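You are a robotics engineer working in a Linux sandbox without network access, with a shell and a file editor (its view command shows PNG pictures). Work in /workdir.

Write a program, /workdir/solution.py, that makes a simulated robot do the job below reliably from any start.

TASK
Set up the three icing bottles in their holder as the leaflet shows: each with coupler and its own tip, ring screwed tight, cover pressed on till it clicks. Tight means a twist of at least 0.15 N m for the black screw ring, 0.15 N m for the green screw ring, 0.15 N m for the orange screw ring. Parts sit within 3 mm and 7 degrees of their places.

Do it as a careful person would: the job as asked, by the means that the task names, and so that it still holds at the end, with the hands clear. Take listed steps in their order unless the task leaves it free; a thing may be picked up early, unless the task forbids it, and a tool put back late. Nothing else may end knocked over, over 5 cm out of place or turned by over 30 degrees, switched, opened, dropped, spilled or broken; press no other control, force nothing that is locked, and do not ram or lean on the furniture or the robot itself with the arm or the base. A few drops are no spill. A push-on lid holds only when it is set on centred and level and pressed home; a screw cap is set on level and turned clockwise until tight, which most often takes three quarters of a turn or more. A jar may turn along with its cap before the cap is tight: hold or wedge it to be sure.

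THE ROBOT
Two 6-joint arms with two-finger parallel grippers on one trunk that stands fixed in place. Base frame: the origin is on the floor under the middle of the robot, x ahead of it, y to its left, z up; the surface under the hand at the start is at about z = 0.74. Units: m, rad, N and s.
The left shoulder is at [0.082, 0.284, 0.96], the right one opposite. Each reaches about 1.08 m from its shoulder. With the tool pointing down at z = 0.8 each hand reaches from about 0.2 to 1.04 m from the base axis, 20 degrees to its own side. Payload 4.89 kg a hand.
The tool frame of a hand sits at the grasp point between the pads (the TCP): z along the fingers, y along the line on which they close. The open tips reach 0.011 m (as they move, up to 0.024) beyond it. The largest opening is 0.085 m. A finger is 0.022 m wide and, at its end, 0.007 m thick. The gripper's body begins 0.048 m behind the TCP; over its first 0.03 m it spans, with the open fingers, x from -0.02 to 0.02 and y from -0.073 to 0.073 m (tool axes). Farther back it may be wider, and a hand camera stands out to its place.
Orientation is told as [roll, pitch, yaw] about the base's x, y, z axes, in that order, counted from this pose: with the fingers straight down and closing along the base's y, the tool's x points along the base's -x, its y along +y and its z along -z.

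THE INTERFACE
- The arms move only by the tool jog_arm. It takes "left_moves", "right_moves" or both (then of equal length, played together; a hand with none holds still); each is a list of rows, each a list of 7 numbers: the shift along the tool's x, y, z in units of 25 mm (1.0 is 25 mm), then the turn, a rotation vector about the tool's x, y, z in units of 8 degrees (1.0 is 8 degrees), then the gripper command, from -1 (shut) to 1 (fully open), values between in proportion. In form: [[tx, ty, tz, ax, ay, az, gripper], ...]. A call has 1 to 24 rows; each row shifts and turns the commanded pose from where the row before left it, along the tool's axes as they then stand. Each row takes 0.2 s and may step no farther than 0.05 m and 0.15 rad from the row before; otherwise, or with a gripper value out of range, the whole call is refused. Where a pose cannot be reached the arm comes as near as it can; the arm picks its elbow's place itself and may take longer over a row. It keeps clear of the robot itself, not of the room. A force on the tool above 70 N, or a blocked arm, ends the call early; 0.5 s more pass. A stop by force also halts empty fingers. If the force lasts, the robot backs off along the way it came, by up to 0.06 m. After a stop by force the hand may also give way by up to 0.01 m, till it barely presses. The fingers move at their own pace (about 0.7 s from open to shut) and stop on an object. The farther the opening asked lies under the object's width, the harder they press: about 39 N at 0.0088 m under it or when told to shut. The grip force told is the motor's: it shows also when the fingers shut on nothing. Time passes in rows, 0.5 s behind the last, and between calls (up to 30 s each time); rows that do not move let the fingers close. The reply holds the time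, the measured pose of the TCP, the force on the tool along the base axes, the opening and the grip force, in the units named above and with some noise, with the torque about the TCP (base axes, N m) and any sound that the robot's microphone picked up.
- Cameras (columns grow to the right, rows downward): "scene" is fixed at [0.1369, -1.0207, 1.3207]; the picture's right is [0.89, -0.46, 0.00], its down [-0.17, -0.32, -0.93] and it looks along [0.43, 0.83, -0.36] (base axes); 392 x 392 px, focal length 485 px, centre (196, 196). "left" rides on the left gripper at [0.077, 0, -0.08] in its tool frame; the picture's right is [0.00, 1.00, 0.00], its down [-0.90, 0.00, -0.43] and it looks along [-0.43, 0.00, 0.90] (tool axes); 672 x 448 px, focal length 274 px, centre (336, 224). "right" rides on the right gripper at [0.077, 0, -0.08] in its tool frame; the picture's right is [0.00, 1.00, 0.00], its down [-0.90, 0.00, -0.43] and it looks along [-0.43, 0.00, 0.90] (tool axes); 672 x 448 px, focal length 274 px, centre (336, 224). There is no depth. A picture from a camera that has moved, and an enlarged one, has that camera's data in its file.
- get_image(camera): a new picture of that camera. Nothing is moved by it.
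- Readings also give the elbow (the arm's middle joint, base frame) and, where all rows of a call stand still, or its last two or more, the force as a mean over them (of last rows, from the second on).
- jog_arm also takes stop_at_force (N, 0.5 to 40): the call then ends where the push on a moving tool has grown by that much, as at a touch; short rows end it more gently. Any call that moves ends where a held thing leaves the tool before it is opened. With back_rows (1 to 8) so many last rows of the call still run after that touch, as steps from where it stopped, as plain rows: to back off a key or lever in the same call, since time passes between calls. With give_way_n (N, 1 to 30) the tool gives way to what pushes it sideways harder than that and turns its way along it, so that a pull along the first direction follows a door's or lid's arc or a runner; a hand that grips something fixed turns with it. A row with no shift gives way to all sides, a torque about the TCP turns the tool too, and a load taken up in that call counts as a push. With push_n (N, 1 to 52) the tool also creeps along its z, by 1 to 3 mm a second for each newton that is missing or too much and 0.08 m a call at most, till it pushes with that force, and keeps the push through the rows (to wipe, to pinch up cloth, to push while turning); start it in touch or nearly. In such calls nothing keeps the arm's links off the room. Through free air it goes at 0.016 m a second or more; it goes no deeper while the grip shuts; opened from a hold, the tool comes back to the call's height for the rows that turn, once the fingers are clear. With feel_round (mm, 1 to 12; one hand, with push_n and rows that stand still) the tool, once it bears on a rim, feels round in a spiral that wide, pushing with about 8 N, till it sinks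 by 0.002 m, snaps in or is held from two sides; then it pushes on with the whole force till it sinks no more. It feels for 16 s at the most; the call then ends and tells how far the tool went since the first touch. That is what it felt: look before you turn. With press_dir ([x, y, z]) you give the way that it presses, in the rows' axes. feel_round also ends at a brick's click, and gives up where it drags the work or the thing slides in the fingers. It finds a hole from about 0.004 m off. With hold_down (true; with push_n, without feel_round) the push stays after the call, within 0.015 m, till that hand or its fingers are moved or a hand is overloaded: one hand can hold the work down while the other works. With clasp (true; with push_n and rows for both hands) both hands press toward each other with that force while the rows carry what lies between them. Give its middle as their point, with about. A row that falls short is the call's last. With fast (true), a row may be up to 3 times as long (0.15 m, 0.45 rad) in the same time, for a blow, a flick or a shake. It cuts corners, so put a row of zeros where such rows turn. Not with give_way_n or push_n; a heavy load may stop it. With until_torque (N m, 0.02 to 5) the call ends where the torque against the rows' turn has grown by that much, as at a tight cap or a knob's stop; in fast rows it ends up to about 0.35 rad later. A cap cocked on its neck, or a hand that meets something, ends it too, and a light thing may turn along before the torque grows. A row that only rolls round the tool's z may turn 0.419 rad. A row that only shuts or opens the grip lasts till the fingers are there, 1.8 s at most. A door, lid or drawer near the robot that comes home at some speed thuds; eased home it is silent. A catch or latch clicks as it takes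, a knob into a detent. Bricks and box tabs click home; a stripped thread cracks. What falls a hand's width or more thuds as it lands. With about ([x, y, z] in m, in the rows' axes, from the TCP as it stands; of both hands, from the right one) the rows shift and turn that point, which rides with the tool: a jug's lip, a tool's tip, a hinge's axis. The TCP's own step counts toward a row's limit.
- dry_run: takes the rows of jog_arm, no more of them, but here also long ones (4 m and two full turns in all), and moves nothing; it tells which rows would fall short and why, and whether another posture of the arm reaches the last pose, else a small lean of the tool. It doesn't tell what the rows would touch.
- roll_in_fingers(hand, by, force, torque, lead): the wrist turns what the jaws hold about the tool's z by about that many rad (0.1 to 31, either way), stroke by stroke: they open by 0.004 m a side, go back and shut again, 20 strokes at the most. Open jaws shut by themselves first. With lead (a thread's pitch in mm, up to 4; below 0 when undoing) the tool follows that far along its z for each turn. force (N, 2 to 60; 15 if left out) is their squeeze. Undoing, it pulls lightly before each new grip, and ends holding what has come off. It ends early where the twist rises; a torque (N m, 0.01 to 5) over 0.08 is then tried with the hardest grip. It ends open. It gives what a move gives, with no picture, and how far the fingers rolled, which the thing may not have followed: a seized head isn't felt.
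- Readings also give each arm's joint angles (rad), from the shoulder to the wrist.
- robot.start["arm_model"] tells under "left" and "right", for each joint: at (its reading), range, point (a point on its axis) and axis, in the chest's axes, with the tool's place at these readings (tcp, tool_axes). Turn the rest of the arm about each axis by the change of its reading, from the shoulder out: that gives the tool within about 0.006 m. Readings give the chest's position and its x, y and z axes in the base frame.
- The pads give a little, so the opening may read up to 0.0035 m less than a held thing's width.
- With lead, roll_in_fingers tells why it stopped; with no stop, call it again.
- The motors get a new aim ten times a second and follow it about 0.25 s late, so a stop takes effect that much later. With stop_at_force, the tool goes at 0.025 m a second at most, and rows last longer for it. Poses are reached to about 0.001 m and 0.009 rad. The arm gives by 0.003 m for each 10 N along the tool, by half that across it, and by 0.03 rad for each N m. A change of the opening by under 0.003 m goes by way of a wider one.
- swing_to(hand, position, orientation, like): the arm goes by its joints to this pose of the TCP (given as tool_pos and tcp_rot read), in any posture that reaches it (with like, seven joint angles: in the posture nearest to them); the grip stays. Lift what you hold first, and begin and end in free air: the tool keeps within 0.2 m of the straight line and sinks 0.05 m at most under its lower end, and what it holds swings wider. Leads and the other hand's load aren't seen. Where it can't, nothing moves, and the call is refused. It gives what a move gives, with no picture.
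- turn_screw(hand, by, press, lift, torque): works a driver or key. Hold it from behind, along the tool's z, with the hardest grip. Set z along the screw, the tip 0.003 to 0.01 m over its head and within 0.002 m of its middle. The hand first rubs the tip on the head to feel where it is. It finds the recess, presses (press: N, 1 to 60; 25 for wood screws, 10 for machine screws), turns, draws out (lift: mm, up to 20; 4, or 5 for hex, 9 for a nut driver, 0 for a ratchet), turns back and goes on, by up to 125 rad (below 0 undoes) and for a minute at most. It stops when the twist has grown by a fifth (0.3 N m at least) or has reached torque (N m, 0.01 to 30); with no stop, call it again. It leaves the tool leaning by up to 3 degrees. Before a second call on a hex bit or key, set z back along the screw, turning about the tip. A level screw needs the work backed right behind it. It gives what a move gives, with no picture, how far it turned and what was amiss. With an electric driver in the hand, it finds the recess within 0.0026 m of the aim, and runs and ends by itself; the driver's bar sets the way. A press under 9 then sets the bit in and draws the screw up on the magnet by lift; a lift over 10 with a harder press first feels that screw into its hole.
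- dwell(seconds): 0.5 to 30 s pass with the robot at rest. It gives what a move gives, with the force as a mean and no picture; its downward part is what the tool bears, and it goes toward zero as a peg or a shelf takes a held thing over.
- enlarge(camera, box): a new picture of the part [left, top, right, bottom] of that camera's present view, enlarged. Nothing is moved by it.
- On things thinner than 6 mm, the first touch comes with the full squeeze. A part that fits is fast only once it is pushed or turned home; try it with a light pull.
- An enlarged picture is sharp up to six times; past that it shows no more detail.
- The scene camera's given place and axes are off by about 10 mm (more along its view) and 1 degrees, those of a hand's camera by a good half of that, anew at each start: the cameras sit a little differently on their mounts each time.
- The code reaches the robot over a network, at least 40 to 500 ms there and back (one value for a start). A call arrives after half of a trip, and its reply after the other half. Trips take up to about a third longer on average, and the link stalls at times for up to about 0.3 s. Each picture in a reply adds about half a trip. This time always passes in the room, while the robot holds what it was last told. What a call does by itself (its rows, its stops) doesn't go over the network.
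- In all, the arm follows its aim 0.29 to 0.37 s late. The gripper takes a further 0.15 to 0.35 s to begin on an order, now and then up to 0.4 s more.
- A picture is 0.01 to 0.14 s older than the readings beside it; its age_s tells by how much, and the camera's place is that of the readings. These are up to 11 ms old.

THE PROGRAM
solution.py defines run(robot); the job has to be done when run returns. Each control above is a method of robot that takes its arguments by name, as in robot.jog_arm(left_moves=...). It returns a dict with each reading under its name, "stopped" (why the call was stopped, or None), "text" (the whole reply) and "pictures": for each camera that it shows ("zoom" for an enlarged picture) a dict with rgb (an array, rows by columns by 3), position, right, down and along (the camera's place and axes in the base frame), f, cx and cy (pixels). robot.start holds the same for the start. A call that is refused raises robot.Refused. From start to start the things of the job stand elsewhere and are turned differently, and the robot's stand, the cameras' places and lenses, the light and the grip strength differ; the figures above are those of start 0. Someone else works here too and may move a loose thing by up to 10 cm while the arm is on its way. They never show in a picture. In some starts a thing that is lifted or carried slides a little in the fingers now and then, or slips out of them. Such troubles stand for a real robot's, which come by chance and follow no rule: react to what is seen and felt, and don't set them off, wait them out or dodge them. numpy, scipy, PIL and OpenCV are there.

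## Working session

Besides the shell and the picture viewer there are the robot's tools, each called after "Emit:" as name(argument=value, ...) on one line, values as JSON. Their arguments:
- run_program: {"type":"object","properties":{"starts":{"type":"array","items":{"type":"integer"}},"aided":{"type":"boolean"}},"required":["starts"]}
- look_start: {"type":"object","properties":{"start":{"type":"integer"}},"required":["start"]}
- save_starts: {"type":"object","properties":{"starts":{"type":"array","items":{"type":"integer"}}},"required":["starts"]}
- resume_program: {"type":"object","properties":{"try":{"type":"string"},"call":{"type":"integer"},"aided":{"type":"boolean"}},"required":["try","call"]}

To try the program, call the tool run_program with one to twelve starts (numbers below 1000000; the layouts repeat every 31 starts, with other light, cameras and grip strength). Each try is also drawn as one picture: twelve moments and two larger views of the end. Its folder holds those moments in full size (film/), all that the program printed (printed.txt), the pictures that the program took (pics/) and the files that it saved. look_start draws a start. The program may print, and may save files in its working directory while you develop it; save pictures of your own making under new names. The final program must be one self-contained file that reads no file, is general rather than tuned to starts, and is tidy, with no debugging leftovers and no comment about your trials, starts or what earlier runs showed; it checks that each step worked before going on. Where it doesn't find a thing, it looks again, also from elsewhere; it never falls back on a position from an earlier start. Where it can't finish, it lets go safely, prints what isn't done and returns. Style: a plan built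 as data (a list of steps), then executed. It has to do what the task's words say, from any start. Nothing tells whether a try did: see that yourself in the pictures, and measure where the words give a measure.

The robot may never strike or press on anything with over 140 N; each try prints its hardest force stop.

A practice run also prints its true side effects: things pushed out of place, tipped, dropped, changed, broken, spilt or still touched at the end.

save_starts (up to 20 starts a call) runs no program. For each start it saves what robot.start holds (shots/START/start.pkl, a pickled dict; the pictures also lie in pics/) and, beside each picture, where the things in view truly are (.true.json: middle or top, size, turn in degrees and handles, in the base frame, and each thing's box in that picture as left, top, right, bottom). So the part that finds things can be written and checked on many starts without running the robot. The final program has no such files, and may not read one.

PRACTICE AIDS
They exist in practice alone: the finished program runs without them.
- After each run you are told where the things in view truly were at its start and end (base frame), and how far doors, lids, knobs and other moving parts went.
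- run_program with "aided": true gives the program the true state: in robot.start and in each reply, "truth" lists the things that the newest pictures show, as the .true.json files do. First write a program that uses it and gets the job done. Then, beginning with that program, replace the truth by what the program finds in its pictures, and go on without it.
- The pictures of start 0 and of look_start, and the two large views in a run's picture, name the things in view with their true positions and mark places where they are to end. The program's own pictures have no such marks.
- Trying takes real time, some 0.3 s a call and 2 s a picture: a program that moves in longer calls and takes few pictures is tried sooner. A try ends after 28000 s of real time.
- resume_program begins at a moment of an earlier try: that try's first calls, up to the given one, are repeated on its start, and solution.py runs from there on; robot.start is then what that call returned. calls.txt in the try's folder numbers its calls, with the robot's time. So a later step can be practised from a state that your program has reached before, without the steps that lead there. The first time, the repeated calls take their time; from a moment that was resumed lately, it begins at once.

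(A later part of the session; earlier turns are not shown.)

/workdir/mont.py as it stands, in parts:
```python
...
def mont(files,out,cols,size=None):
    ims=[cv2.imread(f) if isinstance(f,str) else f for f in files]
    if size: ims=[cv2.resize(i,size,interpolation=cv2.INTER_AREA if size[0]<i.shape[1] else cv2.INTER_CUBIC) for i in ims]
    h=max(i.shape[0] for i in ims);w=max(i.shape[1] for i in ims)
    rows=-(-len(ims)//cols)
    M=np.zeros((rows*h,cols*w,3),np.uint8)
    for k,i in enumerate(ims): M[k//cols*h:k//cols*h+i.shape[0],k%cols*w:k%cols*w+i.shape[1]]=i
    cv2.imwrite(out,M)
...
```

```bash
cd /workdir && cat hc.py && cat tr.py && cat mont.py && cat solution.py | tail -n 120
```

```text
import pickle,sys,cv2,numpy as np
from scipy.spatial.transform import Rotation as Rot
from scipy.optimize import least_squares
from tr import truth
from ba import axes
def model(g):
    pitch,half,dy,dr,L,W,py=g
    pts=[];nr=[]
    t=np.linspace(-.8,.8,9)
    for k in (-1,0,1):
        for n in ([1,0],[-1,0],[0,1],[0,-1]):
            n=np.array(n);tt=np.array([-n[1],n[0]])
            for a in t: pts.append([k*pitch,py]+half*(n+a*tt)); nr.append(n)
        for a in np.arange(12)*np.pi/6:
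            n=np.array([np.cos(a),np.sin(a)]); pts.append([k*pitch,dy]+dr*n); nr.append(n)
    for a in np.linspace(-.9,.9,20):
        for s in (-1,1): pts.append([a*L,s*W]);nr.append([0,-s])
    for a in np.linspace(-.7,.7,8):
        for s in (-1,1): pts.append([s*L,a*W]);nr.append([-s,0])
    return np.array(pts),np.array(nr,float)
G0=np.array([.08,.0232,-.0345,.007,.132,.045,0])
def fit(P,H,free,G0=G0):
    A=np.array([axes(p) for p in P]); C=np.array([p['position'] for p in P])
    ims=[cv2.GaussianBlur(p['rgb'][...,2].astype(np.float32),(0,0),.6) for p in P]
    dark=np.max([cv2.GaussianBlur(p['rgb'],(0,0),1).max(2) for p in P],0)<90
    dark=cv2.dilate(dark.astype(np.uint8),np.ones((15,15),np.uint8))
    x=np.r_[np.zeros(10),H['centre'][:2],.784,np.radians(H['yaw']),G0,0]
    def proj(x,off=0):
        m,n=model(x[14:21]); m=m+off*n
        c,s=np.cos(x[13]),np.sin(x[13]); W=np.c_[m@np.array([[c,s],[-s,c]])+x[10:12],np.full(len(m),x[12])]
        Ai=A@Rot.from_rotvec(x[3:6]).as_matrix(); Ci=C+A@x[:3]
        q=np.einsum('vij,vni->vnj',Ai,W[None]-Ci[:,None]); u=q[...,:2]/q[...,2:]
        u=u*(1+x[7]*(u**2).sum(-1,keepdims=True))
        return u*274.2*(1+x[6])+[335.5+x[8],223.5+x[9]]
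    for rng in (9,6,3,2,2):
        U=proj(x); N=proj(x,1e-4)-U
        m,n=model(x[14:21])
        # image normal from tangent
        def projt():
            global model
            m0=model; model=lambda g:(m0(g)[0],m0(g)[1]@np.array([[0,1],[-1,0]])); T=proj(x,1e-4)-U; model=m0; return T
        T=projt(); N2=np.stack([-T[...,1],T[...,0]],-1); N2/=np.linalg.norm(N2,axis=-1,keepdims=True); N=N2*np.sign((N2*N).sum(-1,keepdims=True))
        s=np.arange(-rng-1,rng+1.01,.25)
        D=[];OK=[]
        for v in range(len(P)):
            Q=(U[v][:,None]+s[None,:,None]*N[v][:,None]).astype(np.float32)
            pr=cv2.remap(ims[v],Q[...,0],Q[...,1],cv2.INTER_CUBIC); g=pr[:,4:]-pr[:,:-4]; ss=s[2:-2]
            k=g.argmax(1); w=np.maximum(g-.5*g.max(1,keepdims=True),0)*(abs(ss[None]-ss[k][:,None])<2)
            D.append((w*ss).sum(1)/(w.sum(1)+1e-9)); OK.append((g.max(1)>6)&(cv2.remap(dark,Q[...,0],Q[...,1],0,borderValue=1).max(1)==0))
        Z=U+np.array(D)[...,None]*N; OK=np.array(OK)
        fr=free if rng<4 else list(range(6))+[10,11,13]
        def res(y):
            z=x.copy(); z[fr]=y; return (((proj(z)-Z)*N).sum(-1)+z[21])[OK]
        r=least_squares(res,x[fr],loss='cauchy',f_scale=rng/8,x_scale='jac',max_nfev=30); x[fr]=r.x
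    return x,np.median(abs(r.fun))
if __name__=='__main__':
  np.set_printoptions(precision=2,suppress=True,linewidth=220)
  for d in sys.argv[1:]:
    PP=pickle.load(open(d+'/P.pkl','rb')); H=truth(int(d.split('start')[1])%31)[0]; print(H)
    for h in ('right','left'):
        P=[p for p in PP if p['hand']==h]
        for free in (list(range(22)),list(range(6))+list(range(10,22))):
            x,m=fit(P,H,free); print(h,'cam',x[:6]*1e3,'f,k',x[6:8]*1e3,x[8:10],'pose',x[10:13]*1e3,round(np.degrees(x[13]),2),x[14:21]*1e3,round(x[21],2),round(m,3))
import json,glob
def truth(s):
    out=[]
    for c in ['scene','left','right']:
        for t in json.load(open(f'shots/{s}/pics/000_{c}.true.json'))['things']:
            if not any(o['name']==t['name'] and o['centre']==t['centre'] for o in out): out.append(t)
    return out
if __name__=='__main__':
  for s in range(31):
    T=truth(s)
    print('==',s,len(T))
    for t in T:
        if t['tilt'] or 'holder' in t['name']: print('  ',t['name'],t['centre'],t['size'],t['yaw'],t['tilt'],t['foot_top_z'])
  import collections
  D=collections.defaultdict(list)
  for s in range(31):
    for t in truth(s): D[t['name']].append(t)
  import numpy as np
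  for n,l in D.items():
    c=np.array([t['centre'] for t in l]); print(n,len(l),c.min(0),c.max(0),set(tuple(t['size']) for t in l),collections.Counter(t['tilt'] for t in l), set(k for t in l for k in t))
import sys,cv2,numpy as np
def mont(files,out,cols,size=None):
    ims=[cv2.imread(f) if isinstance(f,str) else f for f in files]
    if size: ims=[cv2.resize(i,size,interpolation=cv2.INTER_AREA if size[0]<i.shape[1] else cv2.INTER_CUBIC) for i in ims]
    h=max(i.shape[0] for i in ims);w=max(i.shape[1] for i in ims)
    rows=-(-len(ims)//cols)
    M=np.zeros((rows*h,cols*w,3),np.uint8)
    for k,i in enumerate(ims): M[k//cols*h:k//cols*h+i.shape[0],k%cols*w:k%cols*w+i.shape[1]]=i
    cv2.imwrite(out,M)
if __name__=='__main__':
    sz=None
    a=sys.argv[1:]
    if 'x' in a[2] and '.' not in a[2]: sz=tuple(map(int,a.pop(2).split('x')))
    mont(a[2:],a[0],int(a[1]),sz)
        m = plane.T @ pose.R @ DOWN
        pitch = np.arctan2(m[0, 2], m[2, 2])
        roll = -np.arcsin(np.clip(m[1, 2], -1, 1))
        out = plane[:2, 0] @ [x, y] - self.wrist * np.cos(pitch)
        rise = z + self.wrist * np.sin(pitch)
        cosine = ((out ** 2 + rise ** 2 - self.upper ** 2 - self.fore ** 2)
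                  / (2 * self.upper * self.fore))
        if not np.cos(self.limits[3, 1] - 0.2) < cosine < 0.965 or abs(roll) > 1.25 or out < 0.1:
            return None
        bend = np.arccos(cosine)
        lift = np.arctan2(out, rise) - np.arctan2(self.fore * np.sin(bend),
                                                  self.upper + self.fore * cosine)
        angles = np.array([-self.side * heading, lift, 0, bend, lift + bend - pitch,
                           np.pi / 2 + self.side * roll, self.side * np.arctan2(m[1, 0], m[1, 1])])
        if np.any(angles < 0.97 * self.limits[:, 0]) or np.any(angles > 0.97 * self.limits[:, 1]):
            return None
        line = [[self.upper * np.sin(lift), 0, self.upper * np.cos(lift)],
                [out, 0, rise], [out, self.offset, rise]]
        return angles, np.vstack([self.base + line @ plane.T, wrist])

    def lean_and_spin(self, pose):
        """The tool's lean, and its yaw counted so that the last joint stays in its range."""
        upright = Pose(pose.p, pose.R @ DOWN)
        posture = self.posture(pose)
        angles = posture[0] if posture else self.read("joint angles")
        near = self.side * (angles[6] - angles[0])
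        return leaning(upright.axis), near + wrap(upright.yaw - near)

    def line(self, start, end, step=0.045):
        """Poses, one for each row, along the straight way between two poses."""
        (lean0, spin0), (lean1, spin1) = self.lean_and_spin(start), self.lean_and_spin(end)
        turn = np.hypot(length(lean1 - lean0), spin1 - spin0) + length(np.cross(lean0, lean1)) / 2
        count = int(max(length(end.p - start.p) / step, turn / 0.135)) + 1
        return [Pose(start.p + t * (end.p - start.p),
                     rot(lean0 + t * (lean1 - lean0)) @ tool_axes(spin0 + t * (spin1 - spin0)))
                for t in np.arange(1, count + 1) / count]

    def rows(self, poses):
        steps = [a.inverse() @ b for a, b in zip([self.aim] + poses, poses)]
        grip = np.clip(2 * self.asked_opening / FULL_OPENING - 1, -1, 1)
        return [np.r_[s.p / 0.025, np.degrees(turn_of(s.R)) / 8, grip].round(6).tolist()
                for s in steps]

    def follow(self, poses, **options):
        """Runs through poses; tells whether it came to the last one without a stop."""
        for first in range(0, len(poses), 24):
            batch = poses[first:first + 24]
            self.reply = self.robot.jog_arm(**{f"{self.name}_moves": self.rows(batch)}, **options)
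            miss = self.pose.inverse() @ batch[-1]
            short = length(miss.p) > 0.012 or length(turn_of(miss.R)) > 0.05
            if self.reply["stopped"] or short or "push_n" in options:
                self.aim = self.pose
                return False
            self.aim = batch[-1]
        return True

    def move(self, *poses, step=0.045, **options):
        legs = zip((self.aim,) + poses, poses)
        return self.follow([pose for a, b in legs for pose in self.line(a, b, step)], **options)

    def settle(self, pose, tolerance=0.35 * MM):
        """Comes to a nearby pose precisely, correcting while the reading is off sideways."""
        for _ in range(4):
            self.reply = self.robot.swing_to(
                hand=self.name, position=pose.p.tolist(), like=self.read("joint angles").tolist(),
                orientation=Rotation.from_matrix(pose.R @ DOWN).as_euler("xyz").tolist())
            self.aim = self.pose if self.reply["stopped"] else pose
            if self.reply["stopped"] or length((self.pose.p - pose.p)[:2]) < tolerance:
                return

    def grip(self, opening):
        self.asked_opening = float(np.clip(opening, 0, FULL_OPENING))
        self.follow([self.aim])

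    def rest(self, seconds=0.5):
        self.reply = self.robot.dwell(seconds=seconds)
BOARDS={0: [0.725, 0.065], 1: [0.63, -0.095], 2: [0.78, 0.065], 3: [0.58, 0.005], 4: [0.73, 0.015], 5: [0.64, 0.055], 6: [0.585, 0.06], 7: [0.68, 0.005], 8: [0.68, 0.11], 9: [0.685, 0.005], 10: [0.725, -0.08], 11: [0.69, -0.025], 12: [0.645, 0.06], 13: [0.68, 0.065], 14: [0.73, -0.035], 15: [0.785, -0.01], 16: [0.635, 0.11], 17: [0.72, 0.07], 18: [0.63, 0.07], 19: [0.635, 0.01], 20: [0.68, -0.095], 21: [0.58, 0.005], 22: [0.635, 0.11], 23: [0.635, -0.085], 24: [0.78, 0.06], 25: [0.73, -0.045], 26: [0.63, -0.09], 27: [0.635, -0.035], 28: [0.635, 0.06], 29: [0.68, -0.04], 30: [0.785, 0.0]}
HOLD= {0: [0.758, 0.044, 0.768], 1: [0.627, -0.18, 0.768], 2: [0.889, 0.021, 0.768], 3: [0.629, -0.075, 0.768], 4: [0.73, 0.008, 0.768], 5: [0.579, 0.016, 0.768], 6: [0.461, 0.09, 0.768], 7: [0.663, 0.04, 0.768], 8: [0.68, 0.108, 0.768], 9: [0.736, -0.075, 0.768], 10: [0.691, 0.083, 0.768], 11: [0.681, -0.081, 0.768], 12: [0.651, -0.036, 0.768], 13: [0.71, 0.067, 0.768], 14: [0.609, -0.032, 0.768], 15: [0.633, 0.024, 0.768], 16: [0.695, 0.15, 0.768], 17: [0.756, 0.054, 0.768], 18: [0.538, 0.054, 0.768], 19: [0.625, -0.134, 0.768], 20: [0.68, -0.092, 0.768], 21: [0.64, 0.083, 0.768], 22: [0.575, 0.123, 0.768], 23: [0.671, -0.087, 0.768], 24: [0.78, 0.058, 0.768], 25: [0.807, 0.124, 0.768], 26: [0.63, -0.092, 0.768], 27: [0.58, 0.118, 0.768], 28: [0.652, 0.031, 0.768], 29: [0.666, -0.062, 0.768], 30: [0.742, -0.002, 0.768]}
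import pickle
def run(robot):
    import sys; sys.stdout=open('o.txt','w',buffering=1)
    T=robot.start['truth']; s=[k for k in HOLD if np.allclose(HOLD[k],T[0]['centre'],atol=.002)][0]; bx,by=BOARDS[s]
    A=[Arm(robot,n) for n in ('left','right')]; P=[]
    def park(a): a.move(Pose(np.array([.42,a.side*.52,1.08]),DOWN))
    def snap(a,kind,t=None,size=None):
        if size:
            q=(a.pose@CAMERA_MOUNT).local(np.array(t['centre'])); u=q[:2]/q[2]*274.2+[336,224]; h=size/q[2]*274.2
            box=np.clip([u[0]-1.5*h,u[1]-h,u[0]+1.5*h,u[1]+h],0,[672,448,672,448]).astype(int).tolist()
            r=robot.enlarge(camera=a.name,box=box); p=r['pictures']['zoom']
        else: r=robot.get_image(camera=a.name); p=r['pictures'][a.name]
        p=dict(p); del p['rgb']; p.update(hand=a.name,tool=(a.pose.p,a.pose.R),w=a.opening,kind=kind,t=t,truth=r['truth']); P.append(p)
    def go(a,*poses):
        legs=zip((a.aim,)+poses,poses)
        if not a.follow([p for x,y in legs for p in a.line(x,y)]+[poses[-1]]): print('short',a.name,poses[-1].p,a.pose.p,a.reply['text'][-300:])
    def view(a,target,d,yaw,pitch):
        for k in range(12):
            R=rot_y(-.08*k)@tool_axes(yaw,pitch); c=Pose(np.zeros(3),R)@CAMERA_MOUNT
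            pose=Pose(np.array(target)-d*c.axis-c.p,R)
            if pose.p[2]<.885: pose=pose.shifted([0,0,.885-pose.p[2]])
            if a.posture(pose) and (pose.p[0]<bx+.22 or abs(pose.p[1]-by)>.36): return pose
    for a in A: park(a)
    for a in A:
        for x,y,pitch in ((.52,.35,.15),(.52,.05,.15),(.68,.1,.1)):
            go(a,Pose(np.array([x,a.side*y,1.12]),tool_axes(0,pitch))); snap(a,'first')
        for yaw,pitch,d in ((1.5,.1,.30),(1.3,.6,.22),(0,0,.22),(0,.65,.3),(-1.3,.6,.22),(-1.5,.1,.30)):
            v=view(a,T[0]['centre'],d,yaw*a.side,pitch)
            if v: go(a,v); snap(a,'cal')
        for i,dy in enumerate((.08,.25,.42)):
            for dx in (-.13,.02,.17)[::1 if i%2==0 else -1]:
                v=view(a,[bx+dx,by+a.side*dy,.75],.29,0,.28)
                if v: go(a,v); snap(a,'survey')
        for t in sorted(T[1:],key=lambda t:a.side*t['centre'][1]):
            if a.side*t['centre'][1]<0: continue
            if t['tilt']==0 and np.random.rand()<(.3 if 'silver' in t['name'] or 'coupler' in t['name'] else .6) and t['foot_top_z'][0]>.745: continue
            big='bottle' in t['name']
            for sg in (-1,1):
                v=view(a,np.array(t['centre'])+[0,sg*a.side*.055,0],.22 if big else .2,0,.05)
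                if v: go(a,v); snap(a,'close',t,.085 if big else .045)
        park(a)
    pickle.dump(P,open('P.pkl','wb'))
```

```bash
cd /workdir && cat > ds.py <<'E'
import pickle,glob,cv2,numpy as np,os
def load(s,run='010'):
    d=f'runs/{run}_start{s}'
    P=pickle.load(open(d+'/P.pkl','rb'))
    F=sorted(f for f in glob.glob(d+'/pics/*.png') if not os.path.basename(f).startswith('000'))
    assert len(F)==len(P),(len(F),len(P))
    for p,f in zip(P,F): p['file']=f; p['rgb']=cv2.imread(f)[...,::-1].copy()
    return P
S=[0,1,2,3,8,12,14,16,17,22,24,30]
E
python3 -c "
from ds import *
from mont import mont
P=load(0)
print([(p['hand'][0],p['kind'][:2]) for p in P])
mont([p['file'] for p in P if p['kind']=='first'],'v/a.png',3)
mont([p['file'] for p in P if p['kind']=='survey'][:9],'v/b.png',3)
mont([p['file'] for p in P if p['kind']=='close'][:16],'v/c.png',4,(480,320))
"
```

```text
[('l', 'fi'), ('l', 'fi'), ('l', 'fi'), ('l', 'ca'), ('l', 'ca'), ('l', 'ca'), ('l', 'ca'), ('l', 'ca'), ('l', 'ca'), ('l', 'su'), ('l', 'su'), ('l', 'su'), ('l', 'su'), ('l', 'su'), ('l', 'su'), ('l', 'su'), ('l', 'su'), ('l', 'su'), ('l', 'cl'), ('l', 'cl'), ('l', 'cl'), ('l', 'cl'), ('l', 'cl'), ('l', 'cl'), ('l', 'cl'), ('l', 'cl'), ('r', 'fi'), ('r', 'fi'), ('r', 'fi'), ('r', 'ca'), ('r', 'ca'), ('r', 'ca'), ('r', 'ca'), ('r', 'ca'), ('r', 'ca'), ('r', 'su'), ('r', 'su'), ('r', 'su'), ('r', 'su'), ('r', 'su'), ('r', 'su'), ('r', 'su'), ('r', 'su'), ('r', 'su'), ('r', 'cl'), ('r', 'cl'), ('r', 'cl'), ('r', 'cl'), ('r', 'cl'), ('r', 'cl'), ('r', 'cl'), ('r', 'cl'), ('r', 'cl'), ('r', 'cl'), ('r', 'cl'), ('r', 'cl')]
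```

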